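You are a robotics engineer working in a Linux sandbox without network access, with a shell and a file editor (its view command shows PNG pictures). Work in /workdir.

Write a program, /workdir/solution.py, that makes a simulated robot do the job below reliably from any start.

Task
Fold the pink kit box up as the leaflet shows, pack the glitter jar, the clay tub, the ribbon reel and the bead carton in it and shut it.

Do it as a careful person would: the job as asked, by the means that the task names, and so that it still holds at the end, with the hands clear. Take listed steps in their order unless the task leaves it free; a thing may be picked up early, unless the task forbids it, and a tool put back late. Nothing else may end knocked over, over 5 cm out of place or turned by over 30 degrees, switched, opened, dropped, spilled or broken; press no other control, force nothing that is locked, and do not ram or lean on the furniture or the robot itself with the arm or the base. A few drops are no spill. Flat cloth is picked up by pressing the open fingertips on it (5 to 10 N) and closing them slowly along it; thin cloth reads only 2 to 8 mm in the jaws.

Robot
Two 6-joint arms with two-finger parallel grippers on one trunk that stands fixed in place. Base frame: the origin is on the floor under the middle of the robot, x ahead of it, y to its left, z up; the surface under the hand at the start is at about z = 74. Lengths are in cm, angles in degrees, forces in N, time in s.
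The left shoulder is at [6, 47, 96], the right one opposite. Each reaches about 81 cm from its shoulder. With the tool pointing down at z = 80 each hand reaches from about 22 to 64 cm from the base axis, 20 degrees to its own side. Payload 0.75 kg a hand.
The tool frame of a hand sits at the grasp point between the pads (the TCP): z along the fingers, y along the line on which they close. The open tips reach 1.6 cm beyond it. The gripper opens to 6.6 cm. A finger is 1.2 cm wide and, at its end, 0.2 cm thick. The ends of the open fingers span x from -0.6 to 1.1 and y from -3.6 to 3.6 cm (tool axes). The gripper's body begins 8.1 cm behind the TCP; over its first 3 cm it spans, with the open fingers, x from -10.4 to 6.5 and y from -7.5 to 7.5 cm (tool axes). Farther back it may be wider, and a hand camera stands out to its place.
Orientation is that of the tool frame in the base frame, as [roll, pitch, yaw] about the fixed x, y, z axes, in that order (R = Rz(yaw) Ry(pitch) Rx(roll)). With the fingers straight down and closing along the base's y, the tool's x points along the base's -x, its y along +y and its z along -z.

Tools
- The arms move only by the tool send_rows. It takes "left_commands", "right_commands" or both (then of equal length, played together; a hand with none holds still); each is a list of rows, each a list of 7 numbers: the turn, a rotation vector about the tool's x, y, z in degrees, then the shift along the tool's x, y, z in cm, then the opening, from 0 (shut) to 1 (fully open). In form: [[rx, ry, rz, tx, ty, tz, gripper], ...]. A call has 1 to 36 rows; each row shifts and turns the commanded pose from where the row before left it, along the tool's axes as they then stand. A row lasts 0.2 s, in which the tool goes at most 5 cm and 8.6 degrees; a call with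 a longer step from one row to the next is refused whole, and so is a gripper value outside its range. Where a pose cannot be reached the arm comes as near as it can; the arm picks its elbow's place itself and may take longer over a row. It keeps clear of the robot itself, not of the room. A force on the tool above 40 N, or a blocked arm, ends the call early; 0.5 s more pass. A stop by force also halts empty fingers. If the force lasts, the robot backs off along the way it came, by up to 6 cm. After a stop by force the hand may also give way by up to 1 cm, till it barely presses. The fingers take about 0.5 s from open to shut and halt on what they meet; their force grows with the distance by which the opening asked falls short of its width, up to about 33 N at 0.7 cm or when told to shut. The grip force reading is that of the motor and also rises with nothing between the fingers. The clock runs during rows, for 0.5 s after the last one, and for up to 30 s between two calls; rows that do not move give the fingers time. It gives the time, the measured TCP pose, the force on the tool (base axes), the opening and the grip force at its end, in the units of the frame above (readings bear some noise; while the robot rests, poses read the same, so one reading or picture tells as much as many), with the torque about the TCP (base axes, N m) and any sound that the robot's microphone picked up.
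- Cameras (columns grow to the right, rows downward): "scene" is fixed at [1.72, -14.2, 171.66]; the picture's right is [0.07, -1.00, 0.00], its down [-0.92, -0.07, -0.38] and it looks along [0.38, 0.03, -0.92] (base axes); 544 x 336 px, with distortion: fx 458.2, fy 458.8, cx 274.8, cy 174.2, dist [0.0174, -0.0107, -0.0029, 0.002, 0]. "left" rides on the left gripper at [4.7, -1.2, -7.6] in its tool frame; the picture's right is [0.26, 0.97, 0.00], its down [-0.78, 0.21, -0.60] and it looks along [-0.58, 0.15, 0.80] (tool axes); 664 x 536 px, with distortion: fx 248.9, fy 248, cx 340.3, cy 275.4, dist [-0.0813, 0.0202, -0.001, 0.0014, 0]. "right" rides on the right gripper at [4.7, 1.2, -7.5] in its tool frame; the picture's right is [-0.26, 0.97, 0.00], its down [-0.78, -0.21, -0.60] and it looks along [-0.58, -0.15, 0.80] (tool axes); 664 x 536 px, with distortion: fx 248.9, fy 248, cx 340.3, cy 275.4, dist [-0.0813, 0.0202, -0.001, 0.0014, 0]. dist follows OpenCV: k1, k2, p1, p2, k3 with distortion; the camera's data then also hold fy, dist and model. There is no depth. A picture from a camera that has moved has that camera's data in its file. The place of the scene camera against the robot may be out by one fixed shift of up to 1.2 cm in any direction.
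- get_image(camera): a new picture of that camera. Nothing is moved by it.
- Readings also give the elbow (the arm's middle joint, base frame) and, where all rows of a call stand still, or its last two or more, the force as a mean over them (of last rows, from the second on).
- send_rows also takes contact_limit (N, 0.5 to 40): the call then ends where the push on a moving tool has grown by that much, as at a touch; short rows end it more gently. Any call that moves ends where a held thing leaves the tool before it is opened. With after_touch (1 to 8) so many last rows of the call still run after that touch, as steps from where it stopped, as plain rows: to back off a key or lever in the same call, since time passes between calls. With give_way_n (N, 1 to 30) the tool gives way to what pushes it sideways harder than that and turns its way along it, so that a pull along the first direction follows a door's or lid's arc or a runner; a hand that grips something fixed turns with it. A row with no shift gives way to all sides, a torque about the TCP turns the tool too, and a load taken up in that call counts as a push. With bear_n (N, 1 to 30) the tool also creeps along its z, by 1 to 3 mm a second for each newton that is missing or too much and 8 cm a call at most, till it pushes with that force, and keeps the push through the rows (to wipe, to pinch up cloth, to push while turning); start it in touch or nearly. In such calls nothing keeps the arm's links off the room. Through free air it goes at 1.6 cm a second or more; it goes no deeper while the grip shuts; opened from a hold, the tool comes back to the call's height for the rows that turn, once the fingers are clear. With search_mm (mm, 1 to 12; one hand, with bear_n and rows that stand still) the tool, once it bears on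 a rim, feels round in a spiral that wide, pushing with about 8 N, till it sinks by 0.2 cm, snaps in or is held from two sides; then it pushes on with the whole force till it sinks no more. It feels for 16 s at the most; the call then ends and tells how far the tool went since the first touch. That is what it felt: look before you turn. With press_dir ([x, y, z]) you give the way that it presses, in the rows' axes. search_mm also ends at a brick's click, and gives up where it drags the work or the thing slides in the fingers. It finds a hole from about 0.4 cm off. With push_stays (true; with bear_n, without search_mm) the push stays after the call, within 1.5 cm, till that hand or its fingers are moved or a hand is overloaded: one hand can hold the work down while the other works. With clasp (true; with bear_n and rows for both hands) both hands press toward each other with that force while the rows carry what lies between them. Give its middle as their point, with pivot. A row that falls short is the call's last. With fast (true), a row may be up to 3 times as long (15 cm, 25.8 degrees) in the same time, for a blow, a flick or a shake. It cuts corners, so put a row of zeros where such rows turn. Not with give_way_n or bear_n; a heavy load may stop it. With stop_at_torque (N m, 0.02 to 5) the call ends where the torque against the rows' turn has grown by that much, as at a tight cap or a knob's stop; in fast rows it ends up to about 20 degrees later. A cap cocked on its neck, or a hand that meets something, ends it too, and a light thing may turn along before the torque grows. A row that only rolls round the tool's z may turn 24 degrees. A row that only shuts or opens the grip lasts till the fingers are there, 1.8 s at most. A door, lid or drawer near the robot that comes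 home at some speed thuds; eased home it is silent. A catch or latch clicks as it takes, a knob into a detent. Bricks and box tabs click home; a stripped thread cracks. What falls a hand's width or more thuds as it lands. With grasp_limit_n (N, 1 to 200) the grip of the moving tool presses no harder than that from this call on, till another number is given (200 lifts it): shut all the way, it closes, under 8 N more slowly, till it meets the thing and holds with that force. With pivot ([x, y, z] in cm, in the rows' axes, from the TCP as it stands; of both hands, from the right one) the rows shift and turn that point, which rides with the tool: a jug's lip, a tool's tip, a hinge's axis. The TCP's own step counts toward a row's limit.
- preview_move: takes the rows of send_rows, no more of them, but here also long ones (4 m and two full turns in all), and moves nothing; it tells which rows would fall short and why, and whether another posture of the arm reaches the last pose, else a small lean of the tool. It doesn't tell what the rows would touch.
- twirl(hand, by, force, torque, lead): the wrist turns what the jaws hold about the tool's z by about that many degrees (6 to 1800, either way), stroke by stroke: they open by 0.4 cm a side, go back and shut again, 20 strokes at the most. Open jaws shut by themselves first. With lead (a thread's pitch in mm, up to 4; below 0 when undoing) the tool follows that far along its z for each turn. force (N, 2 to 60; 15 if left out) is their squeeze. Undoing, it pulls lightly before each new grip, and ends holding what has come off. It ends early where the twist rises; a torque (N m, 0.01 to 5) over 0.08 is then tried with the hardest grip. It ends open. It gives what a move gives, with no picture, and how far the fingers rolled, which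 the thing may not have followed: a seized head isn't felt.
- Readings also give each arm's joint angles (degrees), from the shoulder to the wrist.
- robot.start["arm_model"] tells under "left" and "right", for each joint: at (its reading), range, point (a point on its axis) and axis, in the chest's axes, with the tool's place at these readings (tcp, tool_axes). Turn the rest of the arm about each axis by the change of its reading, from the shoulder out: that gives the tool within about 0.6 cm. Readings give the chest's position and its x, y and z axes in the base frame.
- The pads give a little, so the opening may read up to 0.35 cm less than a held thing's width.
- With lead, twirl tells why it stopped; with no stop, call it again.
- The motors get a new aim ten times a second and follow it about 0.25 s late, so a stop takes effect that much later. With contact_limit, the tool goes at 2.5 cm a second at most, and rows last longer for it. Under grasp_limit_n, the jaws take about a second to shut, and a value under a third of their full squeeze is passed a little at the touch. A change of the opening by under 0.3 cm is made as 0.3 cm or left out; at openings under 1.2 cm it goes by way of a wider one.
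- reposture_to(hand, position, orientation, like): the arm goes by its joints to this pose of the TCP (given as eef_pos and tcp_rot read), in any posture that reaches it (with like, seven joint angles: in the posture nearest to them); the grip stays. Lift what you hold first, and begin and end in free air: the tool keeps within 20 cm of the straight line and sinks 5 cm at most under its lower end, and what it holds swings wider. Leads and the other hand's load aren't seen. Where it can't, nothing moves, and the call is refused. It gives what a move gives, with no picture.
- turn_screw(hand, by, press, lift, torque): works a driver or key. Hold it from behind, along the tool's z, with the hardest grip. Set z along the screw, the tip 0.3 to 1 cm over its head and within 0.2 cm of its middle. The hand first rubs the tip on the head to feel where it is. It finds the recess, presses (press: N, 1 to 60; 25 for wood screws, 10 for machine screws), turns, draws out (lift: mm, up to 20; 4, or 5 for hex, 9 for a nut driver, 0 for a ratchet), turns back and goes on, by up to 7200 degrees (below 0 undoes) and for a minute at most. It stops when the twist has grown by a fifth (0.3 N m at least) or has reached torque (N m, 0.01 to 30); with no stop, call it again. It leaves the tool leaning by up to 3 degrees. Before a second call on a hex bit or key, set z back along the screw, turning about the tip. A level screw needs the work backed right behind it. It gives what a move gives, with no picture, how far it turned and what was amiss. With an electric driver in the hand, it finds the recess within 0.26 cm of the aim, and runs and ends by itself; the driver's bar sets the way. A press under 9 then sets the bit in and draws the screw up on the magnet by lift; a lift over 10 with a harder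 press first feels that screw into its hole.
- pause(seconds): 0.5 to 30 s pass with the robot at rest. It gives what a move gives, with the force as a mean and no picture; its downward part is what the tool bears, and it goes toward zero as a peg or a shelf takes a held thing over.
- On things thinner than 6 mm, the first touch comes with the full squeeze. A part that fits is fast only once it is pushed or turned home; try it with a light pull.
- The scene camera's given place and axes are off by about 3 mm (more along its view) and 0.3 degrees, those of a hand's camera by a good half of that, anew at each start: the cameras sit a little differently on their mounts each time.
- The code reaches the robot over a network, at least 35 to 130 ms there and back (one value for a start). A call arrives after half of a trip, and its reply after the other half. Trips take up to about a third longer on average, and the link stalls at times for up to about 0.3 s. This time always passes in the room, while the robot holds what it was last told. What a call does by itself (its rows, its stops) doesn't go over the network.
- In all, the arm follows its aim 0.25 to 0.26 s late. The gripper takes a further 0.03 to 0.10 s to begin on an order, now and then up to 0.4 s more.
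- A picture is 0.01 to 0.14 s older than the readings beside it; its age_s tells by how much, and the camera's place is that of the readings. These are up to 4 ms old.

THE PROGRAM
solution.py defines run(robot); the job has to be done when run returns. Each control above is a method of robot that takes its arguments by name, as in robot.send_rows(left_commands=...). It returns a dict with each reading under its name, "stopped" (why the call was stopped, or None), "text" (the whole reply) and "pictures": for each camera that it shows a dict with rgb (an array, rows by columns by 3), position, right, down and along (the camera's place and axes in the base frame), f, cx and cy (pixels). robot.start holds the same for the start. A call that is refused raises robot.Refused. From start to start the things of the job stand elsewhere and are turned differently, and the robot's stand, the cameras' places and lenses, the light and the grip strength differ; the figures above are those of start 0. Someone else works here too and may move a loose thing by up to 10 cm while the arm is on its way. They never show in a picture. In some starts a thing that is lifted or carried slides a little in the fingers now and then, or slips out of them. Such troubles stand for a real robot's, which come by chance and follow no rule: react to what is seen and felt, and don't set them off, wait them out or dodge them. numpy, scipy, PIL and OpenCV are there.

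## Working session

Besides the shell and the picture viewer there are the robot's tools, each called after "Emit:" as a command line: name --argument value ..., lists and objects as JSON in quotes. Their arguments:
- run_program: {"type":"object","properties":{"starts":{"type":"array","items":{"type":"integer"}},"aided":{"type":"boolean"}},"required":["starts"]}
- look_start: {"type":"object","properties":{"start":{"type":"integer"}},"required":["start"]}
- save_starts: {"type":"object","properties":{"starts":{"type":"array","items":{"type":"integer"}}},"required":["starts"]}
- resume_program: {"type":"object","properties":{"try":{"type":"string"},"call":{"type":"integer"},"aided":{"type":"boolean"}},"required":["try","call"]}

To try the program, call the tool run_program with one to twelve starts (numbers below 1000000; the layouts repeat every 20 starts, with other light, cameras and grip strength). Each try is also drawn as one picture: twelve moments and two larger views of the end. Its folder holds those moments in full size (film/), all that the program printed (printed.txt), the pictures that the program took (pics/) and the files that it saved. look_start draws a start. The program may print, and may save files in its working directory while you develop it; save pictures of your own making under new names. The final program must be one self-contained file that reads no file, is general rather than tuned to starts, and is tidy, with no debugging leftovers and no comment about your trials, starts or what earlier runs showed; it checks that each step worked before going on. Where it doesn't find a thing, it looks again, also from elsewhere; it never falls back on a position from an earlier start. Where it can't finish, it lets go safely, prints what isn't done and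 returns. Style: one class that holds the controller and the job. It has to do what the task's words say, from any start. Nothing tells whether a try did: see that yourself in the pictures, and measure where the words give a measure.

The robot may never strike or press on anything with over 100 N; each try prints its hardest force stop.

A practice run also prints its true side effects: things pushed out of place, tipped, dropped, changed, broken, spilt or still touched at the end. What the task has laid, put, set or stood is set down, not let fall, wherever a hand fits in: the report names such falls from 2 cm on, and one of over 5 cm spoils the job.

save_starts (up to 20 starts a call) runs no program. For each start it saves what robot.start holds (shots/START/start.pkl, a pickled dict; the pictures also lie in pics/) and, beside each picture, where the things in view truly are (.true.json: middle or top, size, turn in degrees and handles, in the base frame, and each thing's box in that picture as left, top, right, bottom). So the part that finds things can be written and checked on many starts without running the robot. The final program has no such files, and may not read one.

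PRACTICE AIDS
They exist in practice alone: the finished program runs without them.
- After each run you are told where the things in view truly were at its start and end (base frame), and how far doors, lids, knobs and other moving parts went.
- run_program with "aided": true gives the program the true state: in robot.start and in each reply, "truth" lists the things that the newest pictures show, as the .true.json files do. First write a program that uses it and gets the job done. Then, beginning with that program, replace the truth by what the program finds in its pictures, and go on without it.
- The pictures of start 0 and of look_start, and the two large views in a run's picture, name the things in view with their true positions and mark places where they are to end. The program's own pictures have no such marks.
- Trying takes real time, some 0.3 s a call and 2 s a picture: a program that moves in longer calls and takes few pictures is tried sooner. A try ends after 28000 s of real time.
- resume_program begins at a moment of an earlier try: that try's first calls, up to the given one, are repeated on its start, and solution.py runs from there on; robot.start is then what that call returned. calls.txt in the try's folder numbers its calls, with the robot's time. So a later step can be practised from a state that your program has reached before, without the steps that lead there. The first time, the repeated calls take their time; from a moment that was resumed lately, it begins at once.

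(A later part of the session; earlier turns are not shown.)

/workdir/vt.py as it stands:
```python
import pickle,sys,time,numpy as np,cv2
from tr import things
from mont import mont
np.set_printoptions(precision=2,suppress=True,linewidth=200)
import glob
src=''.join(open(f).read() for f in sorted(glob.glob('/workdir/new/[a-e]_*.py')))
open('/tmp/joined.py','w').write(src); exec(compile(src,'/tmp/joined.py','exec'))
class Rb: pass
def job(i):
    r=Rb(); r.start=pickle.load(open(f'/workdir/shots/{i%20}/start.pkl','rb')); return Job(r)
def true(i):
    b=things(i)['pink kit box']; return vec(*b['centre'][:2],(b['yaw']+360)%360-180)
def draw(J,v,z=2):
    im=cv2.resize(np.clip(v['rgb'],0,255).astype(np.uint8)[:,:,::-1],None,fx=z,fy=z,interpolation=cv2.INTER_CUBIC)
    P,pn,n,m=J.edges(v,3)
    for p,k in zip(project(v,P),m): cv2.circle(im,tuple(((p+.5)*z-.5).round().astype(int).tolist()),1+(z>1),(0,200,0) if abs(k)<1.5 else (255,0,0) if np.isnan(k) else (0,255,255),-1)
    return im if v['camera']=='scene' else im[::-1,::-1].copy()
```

```bash
cd /workdir && ./mk && tail -3 solution.py && cat brief.py
```

```text
    except Unfinished as e: say('UNFINISHED',e)
    except Exception: say('CRASH',traceback.format_exc())
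    finally: pickle.dump(c.states,open('states.pkl','wb')); pickle.dump(c.looks,open('looks.pkl','wb')); pickle.dump(STIFF,open('stiff.pkl','wb'))
import sys,re
out=[]
for l in open(sys.argv[1]):
    l=l.rstrip()
    if ' LOOK' in l:
        m=re.match(r'#(\d+) LOOK (BAD)? (\d+) (\S+) \[(.*?)\] err \[(.*?)\] ?(.*?) ?t=',l); e=[float(x) for x in m[6].split()]
        x=(' BAD' if m[2] else '')+(f' {m[3]},{m[4]}' if float(m[4])<.7 else '')+(f' err{e}' if max(abs(e[0]),abs(e[1]),abs(e[2])/3)>.5 and abs(e[0])<20 else '')+(' '+re.sub(r'[FB][+-]=-?0\/-\d+\?? ?|W[+-]=-?[01]\/-?[01]\?? ?','',m[7]).strip() if m[7] else '')
        out.append(f'#{m[1]}{x};')
    elif l.startswith('PLACE'): out.append('P'+re.sub(r'\s+',' ',l[l.index(' ',6):].split('clear')[0]).strip().replace('[ ','[').replace('. ',' '))
    elif l.startswith('TROUBLE'): out.append('\n  !'+l[19:130])
    elif l.startswith(('CAL','!!')): pass
    elif not l.startswith('#'): out.append('\n'+l[:200])
    elif 'heard' in l: out.append(l.split()[0]+' '+l[l.index('heard')+7:].split('|')[0].strip())
print(' '.join(out))
```

Emit:
run_program --starts '[0,10,7,8,9]' --aided true

```text
start 0: the program ran to its end; ended at 1415 s after 648 calls; force stops 0; side effects: none; picture: runs/052_start0/film.png
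truly, at the start (base frame, cm): pink kit box middle [42.1, -18.5, 74.1], turned -170.0 degrees; glitter jar middle [41.7, 15.5, 76.5], turned -80.0 degrees; pink kit box inside top [42.1, -18.7, 74.3], turned -170.0 degrees; clay tub middle [43.1, 7.6, 76.4], turned -80.0 degrees; ribbon reel middle [31.8, 13.7, 75.9], turned -80.0 degrees; bead carton middle [33.2, 5.9, 76.0], turned -80.0 degrees; kit goods board middle [37.4, 10.7, 74.4], turned -80.0 degrees; pink kit box right side middle [31.3, -20.5, 74.1], turned to 0.0 degrees (shut 90.0, open 0.0); pink kit box right back ear middle [33.1, -30.2, 74.1], turned to 0.0 degrees (shut 90.0, open 0.0); pink kit box back wall middle [43.8, -28.3, 74.1], turned to -0.0 degrees (shut 90.0, open 0.0); pink kit box right front ear middle [29.6, -10.4, 74.1], turned to -0.0 degrees (shut 90.0, open 0.0); pink kit box front wall middle [40.3, -8.8, 74.1], turned to -0.0 degrees (shut 90.0, open 0.0); pink kit box inner wall middle [39.4, -3.7, 74.1], turned to 0.0 degrees (shut 90.0, open 0.0); pink kit box wall top middle [39.9, -6.2, 74.1], turned to -0.0 degrees (shut 90.0, open 0.0); pink kit box right lid wing middle [35.8, -39.6, 74.1], turned to 0.0 degrees (shut 90.0, open 0.0); pink kit box left side middle [52.8, -16.6, 74.1], turned to 0.0 degrees (shut 90.0, open 0.0)
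truly, at the end (base frame, cm): pink kit box middle [33.2, -7.8, 74.1], turned -172.0 degrees; pink kit box inside top [33.2, -8.0, 74.3], turned -172.0 degrees; kit goods board middle [37.4, 10.7, 74.4], turned -80.0 degrees; pink kit box wall top middle [32.1, -0.5, 78.7], turned to 83.9 degrees (shut 90.0, open 0.0); pink kit box front wall middle [32.1, -0.2, 76.4], turned to 89.4 degrees (shut 90.0, open 0.0); pink kit box inner wall middle [32.2, -0.9, 76.5], turned to 95.1 degrees (shut 90.0, open 0.0); pink kit box lid middle [33.3, -8.5, 78.3], turned to 95.3 degrees (shut 90.0, open 0.0); pink kit box back wall middle [34.3, -15.5, 76.4], turned to 87.4 degrees (shut 90.0, open 0.0); pink kit box left side middle [41.8, -6.5, 76.4], turned to 89.7 degrees (shut 90.0, open 0.0); pink kit box right side middle [24.6, -9.0, 76.4], turned to 89.7 degrees (shut 90.0, open 0.0); pink kit box right lid wing middle [25.1, -9.5, 76.6], turned to 87.6 degrees (shut 90.0, open 0.0)
truly, parts that move: pink kit box right side turns from 90 (shut) to 0 (open) degrees: 0 at the start, 0 to 143.2 on the way, 89.7 at the end; pink kit box right back ear turns from 90 (shut) to 0 (open) degrees: 0 at the start, -19.9 to 147.7 on the way, 89.5 at the end; pink kit box back wall turns from 90 (shut) to 0 (open) degrees: -0 at the start, -1.3 to 90.6 on the way, 87.4 at the end; pink kit box right front ear turns from 90 (shut) to 0 (open) degrees: -0 at the start, -19.9 to 146.8 on the way, 89.6 at the end; pink kit box front wall turns from 90 (shut) to 0 (open) degrees: -0 at the start, -2.4 to 91.5 on the way, 89.4 at the end; pink kit box inner wall turns from 90 (shut) to 0 (open) degrees: 0 at the start, 0 to 108.4 on the way, 95.1 at the end; pink kit box wall top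 turns from 90 (shut) to 0 (open) degrees: -0 at the start, -0.1 to 97.4 on the way, 83.9 at the end; pink kit box right lid wing turns from 90 (shut) to 0 (open) degrees: 0 at the start, 0 to 148.7 on the way, 87.6 at the end

start 10: the program ran to its end; ended at 680 s after 315 calls; force stops 0; side effects: none; picture: runs/052_start10/film.png
truly, at the start (base frame, cm): pink kit box middle [44.7, -21.9, 74.1], turned -173.0 degrees; glitter jar middle [47.1, 10.8, 76.5], turned -83.0 degrees; pink kit box inside top [44.7, -22.1, 74.3], turned -173.0 degrees; clay tub middle [48.1, 2.9, 76.4], turned -83.0 degrees; ribbon reel middle [37.2, 9.6, 75.9], turned -83.0 degrees; bead carton middle [38.2, 1.6, 76.0], turned -83.0 degrees; pink kit box right side middle [33.8, -23.2, 74.1], turned to 0.0 degrees (shut 90.0, open 0.0); kit goods board middle [42.7, 6.2, 74.4], turned -83.0 degrees; pink kit box right front ear middle [32.7, -13.1, 74.1], turned to -0.0 degrees (shut 90.0, open 0.0); pink kit box right back ear middle [35.0, -33.0, 74.1], turned to 0.0 degrees (shut 90.0, open 0.0); pink kit box front wall middle [43.5, -12.0, 74.1], turned to -0.0 degrees (shut 90.0, open 0.0); pink kit box back wall middle [45.8, -31.8, 74.1], turned to -0.0 degrees (shut 90.0, open 0.0); pink kit box wall top middle [43.2, -9.5, 74.1], turned to -0.0 degrees (shut 90.0, open 0.0); pink kit box inner wall middle [42.9, -6.9, 74.1], turned to 0.0 degrees (shut 90.0, open 0.0); pink kit box left side middle [55.5, -20.6, 74.1], turned to 0.0 degrees (shut 90.0, open 0.0); pink kit box right lid wing middle [37.1, -42.5, 74.1], turned to 0.0 degrees (shut 90.0, open 0.0)
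truly, at the end (base frame, cm): pink kit box middle [35.6, -22.9, 74.2], turned 175.0 degrees; glitter jar middle [47.1, 10.8, 76.5], turned -83.0 degrees; pink kit box inside top [35.6, -23.0, 74.3], turned 175.0 degrees; clay tub middle [48.1, 2.9, 76.4], turned -83.0 degrees; ribbon reel middle [37.2, 9.6, 75.9], turned -83.0 degrees; bead carton middle [38.2, 1.6, 76.0], turned -83.0 degrees; pink kit box left back ear middle [41.2, -30.8, 76.6], turned to 87.5 degrees (shut 90.0, open 0.0); pink kit box left side middle [44.4, -23.6, 76.4], turned to 85.7 degrees (shut 90.0, open 0.0); pink kit box right back ear middle [28.8, -29.8, 76.5], turned to 87.0 degrees (shut 90.0, open 0.0); pink kit box back wall middle [34.8, -32.8, 74.2], turned to 0.1 degrees (shut 90.0, open 0.0); pink kit box right side middle [26.9, -22.1, 76.5], turned to 87.4 degrees (shut 90.0, open 0.0); pink kit box left front ear middle [42.2, -15.9, 76.7], turned to 86.7 degrees (shut 90.0, open 0.0); pink kit box lid middle [34.0, -42.1, 74.1], turned to 0.1 degrees (shut 90.0, open 0.0); pink kit box left lid wing middle [43.8, -43.2, 74.2], turned to 0.0 degrees (shut 90.0, open 0.0); kit goods board middle [42.7, 6.2, 74.4], turned -83.0 degrees; pink kit box front wall middle [36.4, -13.0, 74.2], turned to -1.0 degrees (shut 90.0, open 0.0)
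truly, parts that move: pink kit box right side turns from 90 (shut) to 0 (open) degrees: 0 at the start, 0 to 148.5 on the way, 87.4 at the end; pink kit box right front ear turns from 90 (shut) to 0 (open) degrees: -0 at the start, -35.7 to 1.5 on the way, -15.9 at the end; pink kit box right back ear turns from 90 (shut) to 0 (open) degrees: 0 at the start, -35.7 to 147.6 on the way, 87 at the end; pink kit box front wall turns from 90 (shut) to 0 (open) degrees: -0 at the start, -2.6 to 2 on the way, -1 at the end; pink kit box back wall turns from 90 (shut) to 0 (open) degrees: -0 at the start, -1 to 10.2 on the way, 0.1 at the end; pink kit box wall top turns from 90 (shut) to 0 (open) degrees: -0 at the start, -0.1 to 0.7 on the way, 0.4 at the end; pink kit box inner wall turns from 90 (shut) to 0 (open) degrees: 0 at the start, 0 to 1.6 on the way, 0.4 at the end; pink kit box left side turns from 90 (shut) to 0 (open) degrees: 0 at the start, 0 to 143.6 on the way, 85.7 at the end

start 7: the program ran to its end; ended at 949 s after 455 calls; force stops 0; side effects: kit box flap is still touched; picture: runs/052_start7/film.png
truly, at the start (base frame, cm): pink kit box middle [34.6, -15.2, 74.1], turned 152.0 degrees; glitter jar middle [39.3, 19.2, 76.5], turned -82.0 degrees; pink kit box inside top [34.5, -15.3, 74.3], turned 152.0 degrees; clay tub middle [40.4, 11.3, 76.4], turned -82.0 degrees; ribbon reel middle [29.4, 17.8, 75.9], turned -82.0 degrees; bead carton middle [30.5, 9.9, 76.0], turned -82.0 degrees; pink kit box front wall middle [39.2, -6.4, 74.1], turned to -0.0 degrees (shut 90.0, open 0.0); pink kit box right front ear middle [29.7, -1.1, 74.1], turned to -0.0 degrees (shut 90.0, open 0.0); pink kit box wall top middle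 [40.4, -4.1, 74.1], turned to -0.0 degrees (shut 90.0, open 0.0); pink kit box inner wall middle [41.6, -1.9, 74.1], turned to 0.0 degrees (shut 90.0, open 0.0); pink kit box right side middle [24.9, -10.1, 74.1], turned to 0.0 degrees (shut 90.0, open 0.0); pink kit box left front ear middle [49.0, -11.3, 74.1], turned to -0.0 degrees (shut 90.0, open 0.0); kit goods board middle [34.9, 14.6, 74.4], turned -82.0 degrees; pink kit box left side middle [44.2, -20.3, 74.1], turned to 0.0 degrees (shut 90.0, open 0.0); pink kit box back wall middle [30.0, -24.0, 74.1], turned to -0.0 degrees (shut 90.0, open 0.0); pink kit box right back ear middle [20.4, -18.8, 74.1], turned to 0.0 degrees (shut 90.0, open 0.0)
truly, at the end (base frame, cm): pink kit box middle [43.4, -6.8, 74.1], turned 105.0 degrees; glitter jar middle [39.3, 19.2, 76.5], turned -82.0 degrees; pink kit box inside top [43.2, -6.8, 74.3], turned 105.0 degrees; clay tub middle [40.4, 11.3, 76.4], turned -82.0 degrees; ribbon reel middle [29.4, 17.8, 75.9], turned -82.0 degrees; bead carton middle [30.5, 9.9, 76.0], turned -82.0 degrees; pink kit box lid flap middle [19.1, -13.1, 83.7], turned to 13.5 degrees (shut 90.0, open 0.0); kit goods board middle [34.9, 14.6, 74.4], turned -82.0 degrees; pink kit box left lid wing middle [28.2, -21.0, 78.4], turned to 0.0 degrees (shut 90.0, open 0.0); pink kit box lid middle [25.9, -11.3, 78.2], turned to 34.7 degrees (shut 90.0, open 0.0); pink kit box left back ear middle [37.4, -14.8, 76.4], turned to 77.6 degrees (shut 90.0, open 0.0); pink kit box right lid wing middle [23.2, -1.8, 78.4], turned to 1.1 degrees (shut 90.0, open 0.0); pink kit box back wall middle [33.8, -9.3, 74.2], turned to 0.1 degrees (shut 90.0, open 0.0); pink kit box right back ear middle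 [34.6, -2.7, 76.4], turned to 85.9 degrees (shut 90.0, open 0.0); pink kit box right side middle [41.2, 1.6, 76.4], turned to 88.9 degrees (shut 90.0, open 0.0); pink kit box left side middle [45.6, -15.2, 76.4], turned to 88.9 degrees (shut 90.0, open 0.0)
truly, parts that move: pink kit box front wall turns from 90 (shut) to 0 (open) degrees: -0 at the start, -3.7 to 92.5 on the way, 89.4 at the end; pink kit box right front ear turns from 90 (shut) to 0 (open) degrees: -0 at the start, -18.8 to 148.7 on the way, 89.6 at the end; pink kit box wall top turns from 90 (shut) to 0 (open) degrees: -0 at the start, -0.1 to 97.6 on the way, 82.4 at the end; pink kit box inner wall turns from 90 (shut) to 0 (open) degrees: 0 at the start, 0 to 109.5 on the way, 96.6 at the end; pink kit box right side turns from 90 (shut) to 0 (open) degrees: 0 at the start, 0 to 142.8 on the way, 88.9 at the end; pink kit box left front ear turns from 90 (shut) to 0 (open) degrees: -0 at the start, -6.2 to 109.8 on the way, 89.6 at the end; pink kit box left side turns from 90 (shut) to 0 (open) degrees: 0 at the start, 0 to 143.3 on the way, 88.9 at the end; pink kit box back wall turns from 90 (shut) to 0 (open) degrees: -0 at the start, -1.7 to 12.2 on the way, 0.1 at the end

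start 8: the program ran to its end; ended at 818 s after 400 calls; force stops 1, the hardest at 40 N; side effects: none; picture: runs/052_start8/film.png
truly, at the start (base frame, cm): pink kit box middle [37.3, -12.8, 74.1], turned -169.0 degrees; glitter jar middle [40.3, 19.1, 76.5], turned -96.0 degrees; pink kit box inside top [37.3, -12.9, 74.3], turned -169.0 degrees; clay tub middle [39.4, 11.1, 76.4], turned -96.0 degrees; ribbon reel middle [30.4, 20.1, 75.9], turned -96.0 degrees; bead carton middle [29.5, 12.2, 76.0], turned -96.0 degrees; pink kit box front wall middle [35.5, -3.0, 74.1], turned to -0.0 degrees (shut 90.0, open 0.0); pink kit box wall top middle [35.0, -0.4, 74.1], turned to -0.0 degrees (shut 90.0, open 0.0); pink kit box inner wall middle [34.6, 2.1, 74.1], turned to 0.0 degrees (shut 90.0, open 0.0); pink kit box right front ear middle [24.7, -4.7, 74.1], turned to -0.0 degrees (shut 90.0, open 0.0); pink kit box right side middle [26.6, -14.7, 74.1], turned to 0.0 degrees (shut 90.0, open 0.0); pink kit box left front ear middle [46.2, -0.8, 74.1], turned to -0.0 degrees (shut 90.0, open 0.0); pink kit box left side middle [48.0, -10.8, 74.1], turned to 0.0 degrees (shut 90.0, open 0.0); kit goods board middle [34.9, 15.6, 74.4], turned -96.0 degrees; pink kit box back wall middle [39.1, -22.5, 74.1], turned to -0.0 degrees (shut 90.0, open 0.0); pink kit box right back ear middle [28.4, -24.4, 74.1], turned to 0.0 degrees (shut 90.0, open 0.0)
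truly, at the end (base frame, cm): pink kit box middle [35.3, -15.2, 74.2], turned 174.0 degrees; glitter jar middle [40.3, 19.1, 76.5], turned -96.0 degrees; pink kit box inside top [35.3, -15.4, 74.3], turned 174.0 degrees; clay tub middle [39.4, 11.1, 76.4], turned -96.0 degrees; ribbon reel middle [30.4, 20.1, 75.9], turned -96.0 degrees; bead carton middle [29.5, 12.2, 76.0], turned -96.0 degrees; pink kit box left back ear middle [40.8, -23.3, 76.6], turned to 86.2 degrees (shut 90.0, open 0.0); pink kit box right back ear middle [28.4, -22.0, 76.5], turned to 87.6 degrees (shut 90.0, open 0.0); pink kit box left side middle [44.1, -16.1, 76.4], turned to 86.0 degrees (shut 90.0, open 0.0); pink kit box back wall middle [34.4, -25.1, 74.1], turned to 0.0 degrees (shut 90.0, open 0.0); pink kit box right side middle [26.6, -14.3, 76.4], turned to 86.5 degrees (shut 90.0, open 0.0); kit goods board middle [34.9, 15.6, 74.4], turned -96.0 degrees; pink kit box left front ear middle [42.0, -8.4, 76.6], turned to 87.4 degrees (shut 90.0, open 0.0); pink kit box lid middle [33.4, -34.4, 74.1], turned to 0.0 degrees (shut 90.0, open 0.0); pink kit box left lid wing middle [43.3, -35.7, 74.2], turned to 0.0 degrees (shut 90.0, open 0.0); pink kit box front wall middle [36.3, -5.3, 74.2], turned to -0.0 degrees (shut 90.0, open 0.0)
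truly, parts that move: pink kit box front wall turns from 90 (shut) to 0 (open) degrees: -0 at the start, -3.6 to 1.4 on the way, -0 at the end; pink kit box wall top turns from 90 (shut) to 0 (open) degrees: -0 at the start, -0.1 to 1.3 on the way, 0 at the end; pink kit box inner wall turns from 90 (shut) to 0 (open) degrees: 0 at the start, 0 to 2.4 on the way, -0 at the end; pink kit box right front ear turns from 90 (shut) to 0 (open) degrees: -0 at the start, -26.8 to 0.7 on the way, -9.5 at the end; pink kit box right side turns from 90 (shut) to 0 (open) degrees: 0 at the start, 0 to 145.7 on the way, 86.5 at the end; pink kit box left front ear turns from 90 (shut) to 0 (open) degrees: -0 at the start, -27.9 to 87.5 on the way, 87.4 at the end; pink kit box left side turns from 90 (shut) to 0 (open) degrees: 0 at the start, 0 to 146.4 on the way, 86 at the end; pink kit box back wall turns from 90 (shut) to 0 (open) degrees: -0 at the start, -0.8 to 12.4 on the way, 0 at the end

start 9: the program ran to its end; ended at 1277 s after 649 calls; force stops 1, the hardest at 47 N; side effects: none; picture: runs/052_start9/film.png
truly, at the start (base frame, cm): pink kit box middle [33.4, -12.2, 74.1], turned 159.0 degrees; glitter jar middle [42.0, 18.9, 76.5], turned -113.0 degrees; pink kit box inside top [33.4, -12.4, 74.3], turned 159.0 degrees; clay tub middle [38.9, 11.5, 76.4], turned -113.0 degrees; ribbon reel middle [32.8, 22.8, 75.9], turned -113.0 degrees; bead carton middle [29.6, 15.4, 76.0], turned -113.0 degrees; pink kit box front wall middle [36.9, -2.9, 74.1], turned to -0.0 degrees (shut 90.0, open 0.0); pink kit box wall top middle [37.9, -0.5, 74.1], turned to -0.0 degrees (shut 90.0, open 0.0); pink kit box inner wall middle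 [38.8, 1.9, 74.1], turned to 0.0 degrees (shut 90.0, open 0.0); pink kit box right front ear middle [26.8, 1.2, 74.1], turned to -0.0 degrees (shut 90.0, open 0.0); pink kit box right side middle [23.2, -8.4, 74.1], turned to 0.0 degrees (shut 90.0, open 0.0); pink kit box left front ear middle [47.2, -6.5, 74.1], turned to -0.0 degrees (shut 90.0, open 0.0); pink kit box left side middle [43.7, -16.0, 74.1], turned to 0.0 degrees (shut 90.0, open 0.0); pink kit box back wall middle [30.0, -21.5, 74.1], turned to -0.0 degrees (shut 90.0, open 0.0); kit goods board middle [35.8, 17.2, 74.4], turned -113.0 degrees; pink kit box right back ear middle [19.8, -17.6, 74.1], turned to 0.0 degrees (shut 90.0, open 0.0)
truly, at the end (base frame, cm): pink kit box inside top [35.3, -6.3, 74.3], turned -178.0 degrees; kit goods board middle [35.8, 17.2, 74.4], turned -113.0 degrees; pink kit box wall top middle [35.1, 1.3, 78.7], turned to 79.8 degrees (shut 90.0, open 0.0); pink kit box right front ear middle [29.3, 1.0, 76.4], turned to 89.6 degrees (shut 90.0, open 0.0); pink kit box front wall middle [35.0, 1.6, 76.4], turned to 89.5 degrees (shut 90.0, open 0.0); pink kit box inner wall middle [35.1, 0.9, 76.6], turned to 99.2 degrees (shut 90.0, open 0.0); pink kit box lid flap middle [35.1, 0.4, 76.2], turned to 84.3 degrees (shut 90.0, open 0.0); pink kit box right back ear middle [29.5, -13.7, 76.4], turned to 89.4 degrees (shut 90.0, open 0.0); pink kit box back wall middle [35.6, -13.8, 76.4], turned to 87.4 degrees (shut 90.0, open 0.0); pink kit box lid middle [35.4, -6.8, 78.3], turned to 95.3 degrees (shut 90.0, open 0.0); pink kit box right side middle [26.7, -6.4, 76.4], turned to 89.7 degrees (shut 90.0, open 0.0); pink kit box right lid wing middle [27.1, -6.9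, 76.6], turned to 89.6 degrees (shut 90.0, open 0.0); pink kit box left side middle [44.0, -5.8, 76.4], turned to 89.7 degrees (shut 90.0, open 0.0); leaflet middle [62.9, -18.1, 87.3], turned -99.0 degrees
truly, parts that move: pink kit box front wall turns from 90 (shut) to 0 (open) degrees: -0 at the start, -3.5 to 91.3 on the way, 89.5 at the end; pink kit box wall top turns from 90 (shut) to 0 (open) degrees: -0 at the start, -0.1 to 96.3 on the way, 79.8 at the end; pink kit box inner wall turns from 90 (shut) to 0 (open) degrees: 0 at the start, 0 to 109.7 on the way, 99.2 at the end; pink kit box right front ear turns from 90 (shut) to 0 (open) degrees: -0 at the start, -35.6 to 149.2 on the way, 89.6 at the end; pink kit box right side turns from 90 (shut) to 0 (open) degrees: 0 at the start, 0 to 148.4 on the way, 89.7 at the end; pink kit box left front ear turns from 90 (shut) to 0 (open) degrees: -0 at the start, -20.2 to 147.6 on the way, 89.6 at the end; pink kit box left side turns from 90 (shut) to 0 (open) degrees: 0 at the start, -0.1 to 143.2 on the way, 89.7 at the end; pink kit box back wall turns from 90 (shut) to 0 (open) degrees: -0 at the start, -1.2 to 90.6 on the way, 87.4 at the end
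```

```bash
cd /workdir && ./lg 052
```

```text
== 052_start0
#38; #53 S+=17/18; #63 S+=36/36; #73 S+=59/59; #83 S+=69/69; #93 S+=81/81; #103 S+=84/85; #113 S+=86/87; P[40 -17 6.] #123 ; #142 S-=21/22; #152 S-=39/39; #162 S-=65/64; #172 S-=77/78; P[40 -17 6.] #182 ; #192 457,0.67 S-=84/85; #211 B-=88/87; #231 B+=88/88; P[38.5 -18.5 -18 ] #242 ; #264 F+=86/86; P[32.5 -23 -12 ] #276 ; #298 F-=87/87; P[38.5 -17 12 ] #309; #331 FW=26/25?; P[35.5 -18.5 -18 ] #342; #356 FW=52/49?; P[34 -9.5 -6 ] #367; #390 click, click #401 FW=88/89 WT=30/80 IW=72/99; #430 err[-0.6, 0.1, -0.5] WT=88/82 IW=92/97? BW=43/44 LID=2/0; P[35.5 -11 0 ] #443 WT=88/82 IW=92/97?; #463 WT=88/83 BW=42/43 FL=-2/-2 W+=88/88; P[35.5 -9.5 24 ] #476 WT=88/83; #496 WT=88/83 BW=37/39 FL=-21/-18 W-=88/87; #515 WT=88/83 BW=38/40 FL=58/59; #536 WT=88/83; #558 WT=88/83; #579 WT=88/83; #600 WT=88/83; P[34 -8 6.] #615 WT=88/84; #647 WT=88/84 BW=84/87 LID=101/95 FL=60/84; 
DONE
== 052_start10
#38; 
  !'the finger did not find the slit') #56 S+=-0/0; 
  !'the finger did not find the slit') #74 S+=0/0; #89 S+=18/18; #99 S+=36/37; #109 S+=62/62; #119 S+=77/77; #129 S+=82/82; #139 S+=84/84; #149 S+=85/85; #168 S-=20/22; #178 S-=37/38; #188 S-=64/64; #198 S-=77/78; #208 S-=87/88; #227 B-=88/87; #246 B+=89/88; P[35.5 -23 -6 ] #256 ; #275 F+=87/87; PNone 
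  !'the right hand finds no way to its work') #285 ; PNone 
  !'the right hand finds no way to its work') #295 ; PNone 
  !'the right hand finds no way to its work') #305 F-=3/-16?; PNone 
  !'the right hand finds no way to its work') #315 ; 
UNFINISHED could not fold an ear in: the right hand finds no way to its work
== 052_start7
#40 err[0.8, 0.4, 1.1]; #55 err[0.8, 0.4, 0.5] S+=18/19; #65 err[0.7, 0.3, 1.2] S+=38/40; #75 err[0.7, 0.4, 1.1] S+=61/62; #85 err[0.7, 0.4, 1.2] S+=79/80; #95 err[0.8, 0.4, 1.2] S+=84/85; P[39.5 -14 -12 ] #105 err[0.8, 0.4, 0.4] ; #124 err[0.8, 0.3, 1.0] S-=20/20; #134 err[0.8, 0.4, 0.4] S-=40/40; #144 err[0.8, 0.4, 1.1] S-=63/62; #154 err[0.8, 0.4, 1.3] S-=79/80 W-=2/1?; #164 err[0.8, 0.5, 1.3] S-=84/85 W-=2/1?; #183 err[0.7, 0.5, 1.2] B-=87/87; #202 err[0.8, 0.5, 0.5] B+=88/88; P[36.5 -15.5 -6 ] #212 err[0.8, 0.5, 0.8] ; #232 err[0.9, 0.4, 0.9] F+=89/88; P[33.5 -15.5 -18 ] #242 err[0.9, 0.4, 0.9] ; #264 err[0.8, 0.4, 0.4] F-=89/88; P[33.5 -14 0 ] #274 err[0.8, 0.4, 0.8]; #293 err[0.8, 0.3, 0.7] B+=88/72 FW=23/23?; P[33.5 -17 0 ] #303 err[0.9, 0.3, 0.7] B+=88/72; #317 err[0.8, 0.5, 0.6] B+=88/72 FW=48/47?; P[33.5 -8 -6 ] #328 err[0.6, -0.0, 0.9] B+=88/72; #354 click, click #365 err[0.7, 0.4, 1.1] B+=88/72 FW=87/89 WT=33/80 IW=93/99; #394 394,0.67 err[0.7, 0.4, 1.2] B+=88/78 WT=88/82 IW=92/97? BW=8/5 LID=40/45; 
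  !'the right hand missed its hold') #414 414,0.62 err[0.6, 0.4, 0.3] B+=88/78 WT=88/82 BW=-4/-2 LID=18/12 FL=-0/11; P[35 -8 0.] #426 441,0.65 err[0.7, 0.6, 0.4] B+=87/78 WT=88/82 BW=-4/-0 LID=20/13 FL=0/11?; 
  !'the right hand missed its hold') #446 BAD 153,0.33 err[-1.3, -6.8, 1.4] B+=87/78 WT=88/82? IW=92/97? BW=-4/7 LID=20/76 FL=0/25; #449 BAD 76,0.15 err[-4.2, 5.9, 18.4] B+=87/78 WT=88/82? IW=92/97? BW=-4/3 LID=20/49 FL=0/19; #452 BAD 26,0.05 err[-10.0, 5.8, 10.4] B+=87/78 WT=88/82? IW=92/97? BW=-4/4 LID=20/59 FL=0/10; #455 BAD 98,0.16 err[-8.8, -1.3, 74.4] B+=87/78 WT=88/82? IW=92/97? BW=-4/0 LID=20/35 FL=0/14; 
UNFINISHED the box could not be made out
== 052_start8
#39; P[35 -14 -6.] #49; P[35 -14 0.] #59; P[35 -14 0.] #69; 
  !'the finger did not find the slit') #87 S+=-0/0; 
  !'the finger did not find the slit') #105 S+=-0/0; #120 S+=17/18; #130 S+=28/30; #140 S+=48/49; #150 S+=62/62; #160 S+=78/78; #170 S+=84/84; #180 S+=84/84; #190 S+=87/87; P[39.5 -14 -12 ] #200 ; #219 S-=19/21; PNone #229 S-=33/33; #239 S-=60/59; #249 S-=78/78; #259 S-=83/84; #269 S-=86/86 W-=2/1?; #288 B-=89/88; #308 B+=87/86; P[36.5 -15.5 -6 ] #318 ; 
  !'a move ended early: stopped in row 1 (left hand): the force on the tool passed its limit at 40 N (the readings #342 F+=0/88; 
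  !'the right hand missed its hold') #361 F+=18/87; 
  !'the right hand missed its hold') #380 F+=18/87; 
  !'the right hand missed its hold') #400 F+=19/87; 
UNFINISHED could not fold an ear in: the right hand missed its hold
== 052_start9
#39; 
  !'the finger did not find the slit') #57 S+=0/0; #72 S+=18/18; #82 S+=35/35; #92 S+=64/65; #102 S+=81/81; #112 S+=85/85; P[39.5 -14 -12 ] #123 ; #142 S-=21/22; #152 S-=33/33; #162 475,0.68 S-=65/64 W-=-3/1?; P[38 -14 -12.] #173 W-=-3/1?; #183 S-=83/84; 
  !'a move ended early: stopped in row 1 (right hand): the force on the tool passed its limit at 47 N (the reading #201 524,0.67 S-=88/88; #222 B-=88/87; #241 B+=88/88; P[36.5 -15.5 -6 ] #252 ; #274 F+=88/87; P[33.5 -14 -18 ] #284 ; #306 F-=89/88; P[36.5 -15.5 -6 ] #316; #335 FW=24/23?; #350 FW=50/46?; #382 click, click #391 FW=90/89 WT=31/80 IW=6/99; #420 WT=88/80 IW=92/100? BW=34/35 LID=15/15; P[36.5 -6.5 -18 ] #432 WT=88/79 IW=92/100?; P[38 -3.5 -24 ] #444 WT=88/80 IW=92/99; #464 WT=88/80 IW=92/99 BW=29/30 FL=-6/-2 W+=89/89; P[35 -6.5 24 ] #476 WT=88/80 IW=92/99?; #498 WT=88/79 IW=92/100? BW=26/26 FL=-2/1 W-=91/91; P[35 -6.5 0 ] #511 WT=88/80 IW=92/99?; #530 WT=88/80 IW=92/99? BW=26/25 FL=61/61; #552 WT=88/80 IW=92/99?; #576 WT=88/80 IW=92/99?; #596 WT=88/80 IW=92/99?; #617 406,0.69 WT=88/80 IW=92/99?; #648 313,0.67 WT=88/80 IW=92/99 BW=84/87 LID=92/95 FL=60/84; 
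DONE
```

```bash
cd /workdir && ./seg 052_start8 318 362; echo; ./seg 052_start7 274 296;  ./seg 052_start7 365 396
```

```text
#318 LOOK 660 0.83 [36.2 -15.5 -6. ] err [0.2 0.2 -0. ] F+=-0/-10? F-=-0/-10 t=665 cpu 0
#322 approach l [31.6 1.7 75.7] e [0.03 0.19 -0.21] [0.6 0.2 0.2] F [-4 7 15] w 0.0 18.9 | box=(36.1,-15.8,-6.0)
#326 clamp r [46.2 -5. 78.1] e [0.02 -0.2 -0.39] [-0.8 0.2 0.2] F [9 8 0] w 0.29 6.0 | S+=88 box=(36.0,-15.9,-6.0)
#329 act r [43.1 -12.8 78.3] e [-0.06 -0.32 -0.32] [-0.3 -0.3 -0.9] F [0 -1 -3] w 0.22 14.3 | BW=-1 box=(35.7,-16.0,-7.0) tilt=1
#330 pause FW=-1 IW=1
#331 act r [41.7 -9. 79. ] e [0.2 -0.36 0.28] [-0.4 -0.3 -0.1] F [-5 -7 0] w 0.22 14.8 | FW=-4 WT=1 IW=2 S+=86 box=(35.9,-16.0,-7.0) tilt=2
!! a move ended early: stopped in row 1 (left hand): the force on the tool passed its limit at 40 N (the readings are from after the stop); the commanded pose is now the measu
#332 act r [41.7 -8.8 79.2] e [0. 0. 0.] [0. 0. 0.] F [0 1 -1] w 2.02 0.1 | FW=-1 WT=0 IW=0 BW=0 box=(35.8,-15.8,-7.0) tilt=0
TROUBLE Unfinished('a move ended early: stopped in row 1 (left hand): the force on the tool passed its limit at 40 N (the readings are from after the stop); the commanded pose
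#333 let_go l [31.9 1.1 76.1] e [0.08 -0.2 0.19] [-0.4 -0.1 -0.2] F [0 1 1] w 1.5 0.1 | FW=0 box=(35.8,-15.7,-7.0)
#334 let_go l [30.7 3.5 80.6] e [-0.24 0.67 -0.94] [1.5 0.8 0.3] F [2 -5 -3] w 1.5 0.1 | box=(35.7,-15.6,-7.0)
#335 let_go l [30.8 3.2 83.9] e [-0.23 0.41 -0.64] [1.4 1. -0.2] F [0 0 -4] w 1.5 0.1 | 
#336 let_go r [41.8 -9. 79. ] e [0.18 -0.16 -0.19] [-0.1 -0.4 0.1] F [4 4 0] w 3.52 0.0 | 
#337 let_go r [41.6 -9.3 84.7] e [-0.17 -0.47 -0.47] [-0.8 -0.1 0.2] F [0 0 -3] w 3.52 0.1 | 
#338 let_go r [41.7 -9.3 87.6] e [-0.1 -0.39 -0.55] [-0.8 -0.1 0.1] F [0 0 -2] w 3.52 0.1 | 
#342 LOOK 638 0.83 [35.9 -15.4 -6.7] err [0.2 0.2 0.3] F+=0/88 F-=-0/-10? t=712 cpu 1
#343 travel r [28.4 -48.3 102.9] e [-0.63 0.13 -0.1 ] [0.5 0. -0.3] F [4 -1 0] w 6.56 0.0 | F+=88
#349 approach r [46.4 -4.8 78.7] e [0.32 0.06 0.2 ] [0.4 -0.2 -0.4] F [2 4 2] w 2.78 0.1 | box=(35.7,-15.7,-7.0)
TROUBLE Unfinished('the right hand missed its hold')
#352 let_go l [31.6 1.5 76. ] e [0.23 -0.4 0.3 ] [-0.6 -0.3 -0.5] F [-1 3 4] w 1.44 0.1 | F+=87 box=(35.6,-15.5,-6.0)
#353 let_go l [30.5 3.5 80.7] e [-0.09 0.16 -0.72] [0.9 0.5 0. ] F [2 -5 -3] w 1.5 0.1 | box=(35.6,-15.3,-6.0)
#354 let_go l [30.5 3.6 83.8] e [-0.1 0.23 -0.63] [1.2 0.5 -0.3] F [0 0 -4] w 1.5 0.0 | 
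#355 let_go r [46.1 -5.2 78.3] e [-0.03 -0.02 -0.06] [0.1 -0. -0. ] F [5 6 0] w 1.5 0.0 | 
#356 let_go r [45.8 -5.4 83.1] e [-0.55 -0.24 -1.26] [-1.1 1.3 0.2] F [0 1 -2] w 1.5 0.1 | 
#357 let_go r [45.8 -5.3 85.8] e [-0.51 -0.2 -1.54] [-1.2 1.3 0.2] F [0 0 -3] w 1.5 0.0 | 
#361 LOOK 648 0.82 [35.7 -15.1 -6.6] err [0.1 0.2 -0.6] F+=18/87 F-=-0/-10? t=745 cpu 1

#274 LOOK 673 0.89 [33.6 -14.1 -0.2] err [0.8 0.4 0.8] t=604 cpu 0
#280 approach r [42.3 -19.2 77.6] e [-0.18 -0.23 -0.04] [-0.2 0.3 0.2] F [0 -1 1] w 3.15 0.1 | B+=84
#281 clamp r [42.5 -19.1 77.6] e [0.02 -0.16 -0.05] [-0.1 0.4 -0.3] F [-8 -6 6] w 0.19 26.0 | S+=84 B+=71
#283 hoist r [42.8 -12.4 86. ] e [0.29 -0.65 0.08] [-0.1 0.3 -1. ] F [-10 -11 6] w 0.21 25.7 | FW=48 F-=87 F+=87 S+=82 BW=-1 B+=72 box=(33.0,-12.0,0.0) tilt=48
#284 pause 
#285 hoist r [42.8 -16.7 82.3] e [0.27 -0.46 -0.24] [-0.3 0.3 -0. ] F [7 3 -1] w 0.21 25.6 | FW=23 S+=84 box=(33.0,-13.9,0.0) tilt=23
#286 unpin l [33.9 -2.3 84.3] e [0.22 -0.1 -0.34] [0.4 0. 0.3] F [4 -7 -2] w 0.0 18.4 | box=(32.8,-13.6,-1.0)
#287 hoist r [42.6 -19.2 77.7] e [0.08 -0.22 0.06] [-0.4 0.3 -0.7] F [0 -1 6] w 0.19 25.7 | BW=1 box=(32.9,-14.3,-2.0) tilt=1
#288 leave_hold r [42.6 -19.1 77.4] e [0.04 -0.17 -0.21] [-0.1 0.3 -0.8] F [1 1 2] w 2.98 0.0 | BW=0 box=(33.0,-14.3,-2.0) tilt=0
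#293 LOOK 609 0.83 [33.8 -14. -1.3] err [0.8 0.3 0.7] B+=88/72 FW=23/23? t=647 cpu 1
PLACE start_roll [33.5 -17. 0. ] clear 2.6 l:(0,1) goods 1.2 r:(20,0,-30,135) ease 1.7 0s
#296 clamp r [42.7 -14.2 77.7] e [-0.12 0.02 -0.14] [-0. 0.3 -0.1] F [-4 -4 2] w 0.19 25.8 | box=(32.9,-14.2,-2.0)
#365 LOOK 586 0.85 [33.3 -8.2 -5.9] err [0.7 0.4 1.1] B+=88/72 FW=87/89 WT=33/80 IW=93/99 t=773 cpu 12
#370 clamp l [34.1 -1.3 77.7] e [0.04 -0.32 0.23] [-0.4 -0.3 0.3] F [-1 2 5] w 0.84 26.2 | FW=90 IW=100 box=(32.6,-9.0,-7.0)
#371 clamp l [34.1 -1.2 77.7] e [0.02 -0.28 0.23] [-0.3 -0.3 0.1] F [0 1 4] w 0.84 26.0 | box=(32.5,-9.0,-7.0)
#373 act l [34.2 -0.1 77.6] e [-0. -0.25 0.14] [-0.2 0.1 -0.1] F [3 -4 4] w 0.84 26.2 | box=(32.6,-8.6,-7.0) tilt=17
#374 act r [30.4 -35.3 84.7] e [-0.05 0.04 -0.06] [0.6 0.4 0.2] F [1 -1 2] w 4.96 0.0 | 
#375 clamp r [30.5 -35.2 84.9] e [-0.01 0.12 0.17] [-0.1 -0.3 0.2] F [3 0 -6] w 0.19 25.9 | FL=-1 tilt=18
#377 act l [33.9 -0.3 77.6] e [-0.23 -0.29 0.17] [-0.4 0.3 0.2] F [-4 3 2] w 0.84 25.8 | WT=81 LID=2 box=(32.4,-8.8,-7.0) tilt=15
#377 act r [30.3 -35.1 85.3] e [-0.21 0.08 0.11] [-0.2 0.1 0.1] F [2 0 -5] w 0.19 25.4 | 
#378 act l [33.9 -0.5 77.7] e [-0.23 -0.25 0.21] [-0.2 0.3 0.3] F [-4 4 3] w 0.84 25.6 | LID=5 FL=0 box=(32.3,-8.8,-7.0) tilt=13
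#378 act r [30.3 -34.8 85.9] e [-0.23 0.09 0.11] [-0.3 0.3 0. ] F [3 0 -5] w 0.19 25.4 | 
#379 act l [34. -0.6 77.6] e [-0.13 -0.2 0.17] [-0.3 0.2 0.3] F [-4 5 2] w 0.84 26.2 | IW=99 LID=8 box=(32.4,-8.8,-7.0) tilt=11
#379 act r [30.4 -34.3 86.4] e [-0.2 0.06 0.09] [-0.1 0.2 -0. ] F [3 0 -4] w 0.19 26.2 | 
#380 act l [34.1 -0.7 77.7] e [-0. -0.08 0.22] [-0.3 0. 0.3] F [-4 7 2] w 0.84 26.2 | LID=12 box=(32.6,-8.8,-7.0) tilt=9
#380 act r [30.6 -33.7 87. ] e [-0.07 0.05 0.13] [-0.2 -0.2 0.1] F [-1 0 -4] w 0.19 25.8 | 
#381 act l [34.2 -0.8 77.7] e [0.13 -0.02 0.23] [-0.2 0.1 0.2] F [-3 5 6] w 0.88 26.8 | WT=82 LID=18 box=(32.7,-8.8,-7.0) tilt=7
#381 act r [30.8 -33.1 87.4] e [0.02 -0.09 0.18] [-0. -0.1 0. ] F [0 -1 -4] w 0.19 25.8 | 
#382 act l [34.2 -0.9 77.7] e [0.15 0.03 0.26] [-0.1 0.2 0.5] F [-4 6 2] w 0.88 26.0 | LID=26 FL=-1 tilt=5
#382 act r [30.9 -32.2 87.8] e [0.02 -0.08 0.15] [0.1 -0.2 -0. ] F [0 -1 -5] w 0.19 25.8 | 
#383 act l [34.2 -0.9 77.7] e [0.17 0.02 0.25] [-0. 0.1 0.4] F [2 -2 20] w 0.88 26.2 | FL=0
#384 act r [33. -12.9 94.6] e [0.14 -0.54 -0.4 ] [-0.9 0.9 0.3] F [-6 -8 -4] w 0.21 25.2 | FW=91 WT=83 IW=98 LID=89 FL=-12 box=(32.9,-8.9,-6.0) tilt=14
#385 pause FW=90 LID=86 tilt=13
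#386 act r [31.4 -26.9 92.4] e [-0.03 -0.35 -0.01] [-0.3 0.3 0.3] F [6 2 -2] w 0.19 25.3 | LID=50 FL=-4 box=(32.7,-9.0,-7.0) tilt=7
#387 act r [30.7 -34.1 93.2] e [0.01 -0.14 0.2 ] [-0. -0.3 -0.4] F [0 1 -4] w 3.97 0.0 | LID=45 FL=0 box=(32.6,-8.8,-6.0) tilt=0
#388 leave_hold l [34.1 -0.9 77.5] e [-0.04 0.1 -0.06] [0.2 0.1 0.2] F [-2 3 1] w 0.84 26.1 | box=(32.5,-8.7,-7.0)
#389 leave_hold l [34.1 -0.9 77.5] e [-0.04 0.1 -0.07] [0.3 0.1 0.2] F [-2 3 0] w 3.04 0.1 | FW=89 WT=82 IW=97
#391 travel l [28.8 24.6 95. ] e [-0.18 -0.15 0.03] [-0.5 0.3 -0. ] F [4 -3 -1] w 6.55 0.1 | BW=5 B+=78
#394 LOOK 394 0.67 [33.2 -8.3 -5.8] err [0.7 0.4 1.2] B+=88/78 WT=88/82 IW=92/97? BW=8/5 LID=40/45 t=839 cpu 4
```

```bash
cd /workdir && cat rl.py; cat t15.py; cat dry.py
```

```text
# replay saved looks
from vt import *
import json,copy,os
NAMES=list(CREASES)
def load(run):
    d=f'/workdir/runs/{run}'; L=pickle.load(open(d+'/looks.pkl','rb'))
    idx={}
    for f in glob.glob(d+'/pics/*.json'):
        if 'true' in f: continue
        j=json.load(open(f)); idx[f[:-5]+'.png']=np.array(j['position'],float)
    out={}; num=lambda f:int(os.path.basename(f).split('_')[0]); last=-1
    for n,st,args,pics,T,fresh in L:
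        P=[]
        for k,c,p,r in pics:
            fs=[f for f in idx if f.endswith(c+'.png') and np.abs(idx[f]-p['position']).max()<.006]
            f=min([f for f in fs if num(f)>last and (c=='right' or any(num(g)==num(f)+1 and np.abs(idx[g]-pics[-1][2]['position']).max()<.006 for g in idx))] or fs,key=num); last=num(f); P.append((c,f,p,r))
        out[n]=(st,args,P,T,fresh)
    return out
def make(e):
    st,args,P,T,fresh=e; J=Job.__new__(Job); J.__dict__.update(copy.deepcopy(st)); J.clicks=0; V=[]
    for c,f,p,r in P:
        J.take(r); V.append(J.view_of(c,dict(p,rgb=cv2.imread(f)[:,:,::-1].copy())))
    byc={v['camera']:v for v in V}; J.snap=lambda c:dict(byc[c])
    return J,V
def truth(e):
    T=e[3]; b=T['pink kit box']; return vec(*b['centre'][:2],(b['yaw']+360)%360-180),{n:T[n]['now'] for n in NAMES if n in T}
def crop(J,v,z=2,m=25):
    im=draw(J,v,z); p=project(v,J.card(edges=True)); H,W=v['light'].shape
    p=np.clip(p,0,(W,H)); p=(W,H)-p if v['camera']!='scene' else p
    a=np.maximum(p.min(0)-m,0).astype(int)*z; b=(p.max(0)+m).astype(int)*z
    return im[a[1]:b[1],a[0]:b[0]]
def sheet(ims,f,h=520):
    ims=[cv2.resize(i,None,fx=h/i.shape[0],fy=h/i.shape[0]) for i in ims]; rows=[]; cur=[]
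    for i in ims:
        if cur and sum(x.shape[1] for x in cur)+i.shape[1]>1500: rows.append(cur); cur=[]
        cur.append(i)
    rows.append(cur); W=max(sum(x.shape[1] for x in r) for r in rows)
    cv2.imwrite(f,np.vstack([np.pad(np.hstack(r),((0,0),(0,W-sum(x.shape[1] for x in r)),(0,0))) for r in rows]))
from rl import *
SH={'side+':'S+','side-':'S-','front ear+':'F+','front ear-':'F-','back ear+':'B+','back ear-':'B-','front':'FW','top':'WT','inner':'IW','back':'BW','lid':'LID','wing+':'W+','wing-':'W-','flap':'FL'}
def rep(run,only=None,tweak=None):
    L=load(run); prev=None
    for n,e in L.items():
        if only and n not in only: continue
        J,V=make(e); p,a=truth(e); args=e[1]
        if tweak: args=tweak(J,n,args)
        t=time.process_time(); ok=J.look(*args)
        print(run[-1],n,'' if ok else 'BAD','%d %.2f'%J.match,np.round(J.where()-p,1),*[f'{SH[k]}={x:.0f}/{a.get(k,0):.0f}' for k,x in J.angle.items() if k in (args[0] or {}) or k in a and abs(x-a[k])>4 and a[k]>-3],'%.0fs'%(time.process_time()-t))
if __name__=='__main__':
    for r in sys.argv[1:]: rep(r)
# kinematic dry run: perfect belief, no pictures
import pickle,sys,os,time,numpy as np
from scipy.spatial.transform import Rotation as Rot
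sys.path.insert(0,'/workdir'); import tr
src=open('/workdir/solution.py').read()
for st in map(int,sys.argv[1:]):
    os.chdir('/workdir'); start=pickle.load(open(f'shots/{st}/start.pkl','rb')); T=tr.things(st)
    os.makedirs(f'/tmp/dry/{st}',exist_ok=True); os.chdir(f'/tmp/dry/{st}'); G={}; exec(compile(src,'/workdir/solution.py','exec'),G); vec=G['vec']
    class R:
        Refused=Exception
        def __init__(s):
            s.start=start; s.r=dict(start); s.J=G['Job'](s); s.q=dict(s.J.motor); s.r['stopped']=None; s.r['text']=''
        def send_rows(s,**k):
            s.r=dict(s.r); n=0
            for h in ('left','right'):
                if h+'_commands' not in k: continue
                p=np.array(s.r[h+'_eef_pos'],float); M=G['from_rpy'](s.r[h+'_tcp_rot']); n=len(k[h+'_commands'])
                for row in k[h+'_commands']:
                    p=p+M@np.array(row[3:6]); M=M@G['turn'](row[:3]); s.q[h]=s.J.inverse(h,p,M,s.q[h])[0]
                s.r[h+'_eef_pos']=p; s.r[h+'_tcp_rot']=Rot.from_matrix(M).as_euler('xyz',degrees=True); s.r[h+'_width']=3.86 if abs(row[6]*6.6-3.1)<1e-6 else row[6]*6.6
                s.r[h+'_joint angles']=np.insert(s.q[h],2,0)
            s.r['clock']+=n*.2+.5
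            return s.r
        def pause(s,seconds): return s.r
    D=G['Dev']; b=T['pink kit box']
    def look(s,loose=None,guesses=(),*a):
        if guesses and 'front' in guesses[0] and getattr(s,'rolled',0): s.angle.update(guesses[0]); s.rolled=0
        return True
    rf=D.roll_front
    def roll(s): rf(s); s.rolled=1; s.clicks=2
    D.roll_front=roll
    cy=D.carry
    def carry(s,n): p=s.slot_for(n); cy(s,n); s.goods[n]=(p,0.)
    D.carry=carry
    def cal(s):
        for h in G['HANDS']: s.lag[h]*=0
        V={c:s.view_of(c,p) for c,p in start['pictures'].items()}; s.put((*b['centre'][:2],(b['yaw']+360)%360-180))
        s.fit([V['right']],1e-3,{},(3,5),(30,24,16,10,6,4,3,3)); s.find_leaflet([V['right']])
        s.goods={n:(vec(*T[n]['centre'][:2],74.9),T[n]['yaw']) for n in G['GOODS']}
        c=np.mean([f for f,y in s.goods.values()],0); s.board=G['cv2'].boxPoints((tuple(c[:2]),(17,20),T['clay tub']['yaw'])); s.obstacles=s.things_around(G['GOODS'])
        s.nearest=min(s.origin[0],max(s.origin[0]-11,29)); G['say']('CAL',s.where(),s.leaflet)
        for h in ('right','left'):
            s.park(G['HANDS'][h=='left'])
            for p in s.calibration_poses(h): s.travel(h,*p)
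        s.survey()
    D.calibrate=cal; D.look=look; D.clamp=lambda s,h,*a:s.move(h,opening=0); D.snap=lambda s,c:None; D.spot_good=lambda s,v,n:s.goods[n]
    t=time.time(); G['run'](R()); G['LOG'].close()
    print('==',st,'%.0fs'%(time.time()-t)); os.system("grep -v '^#' log.txt | uniq | cut -c1-150 | tail -${N:-14}")
```

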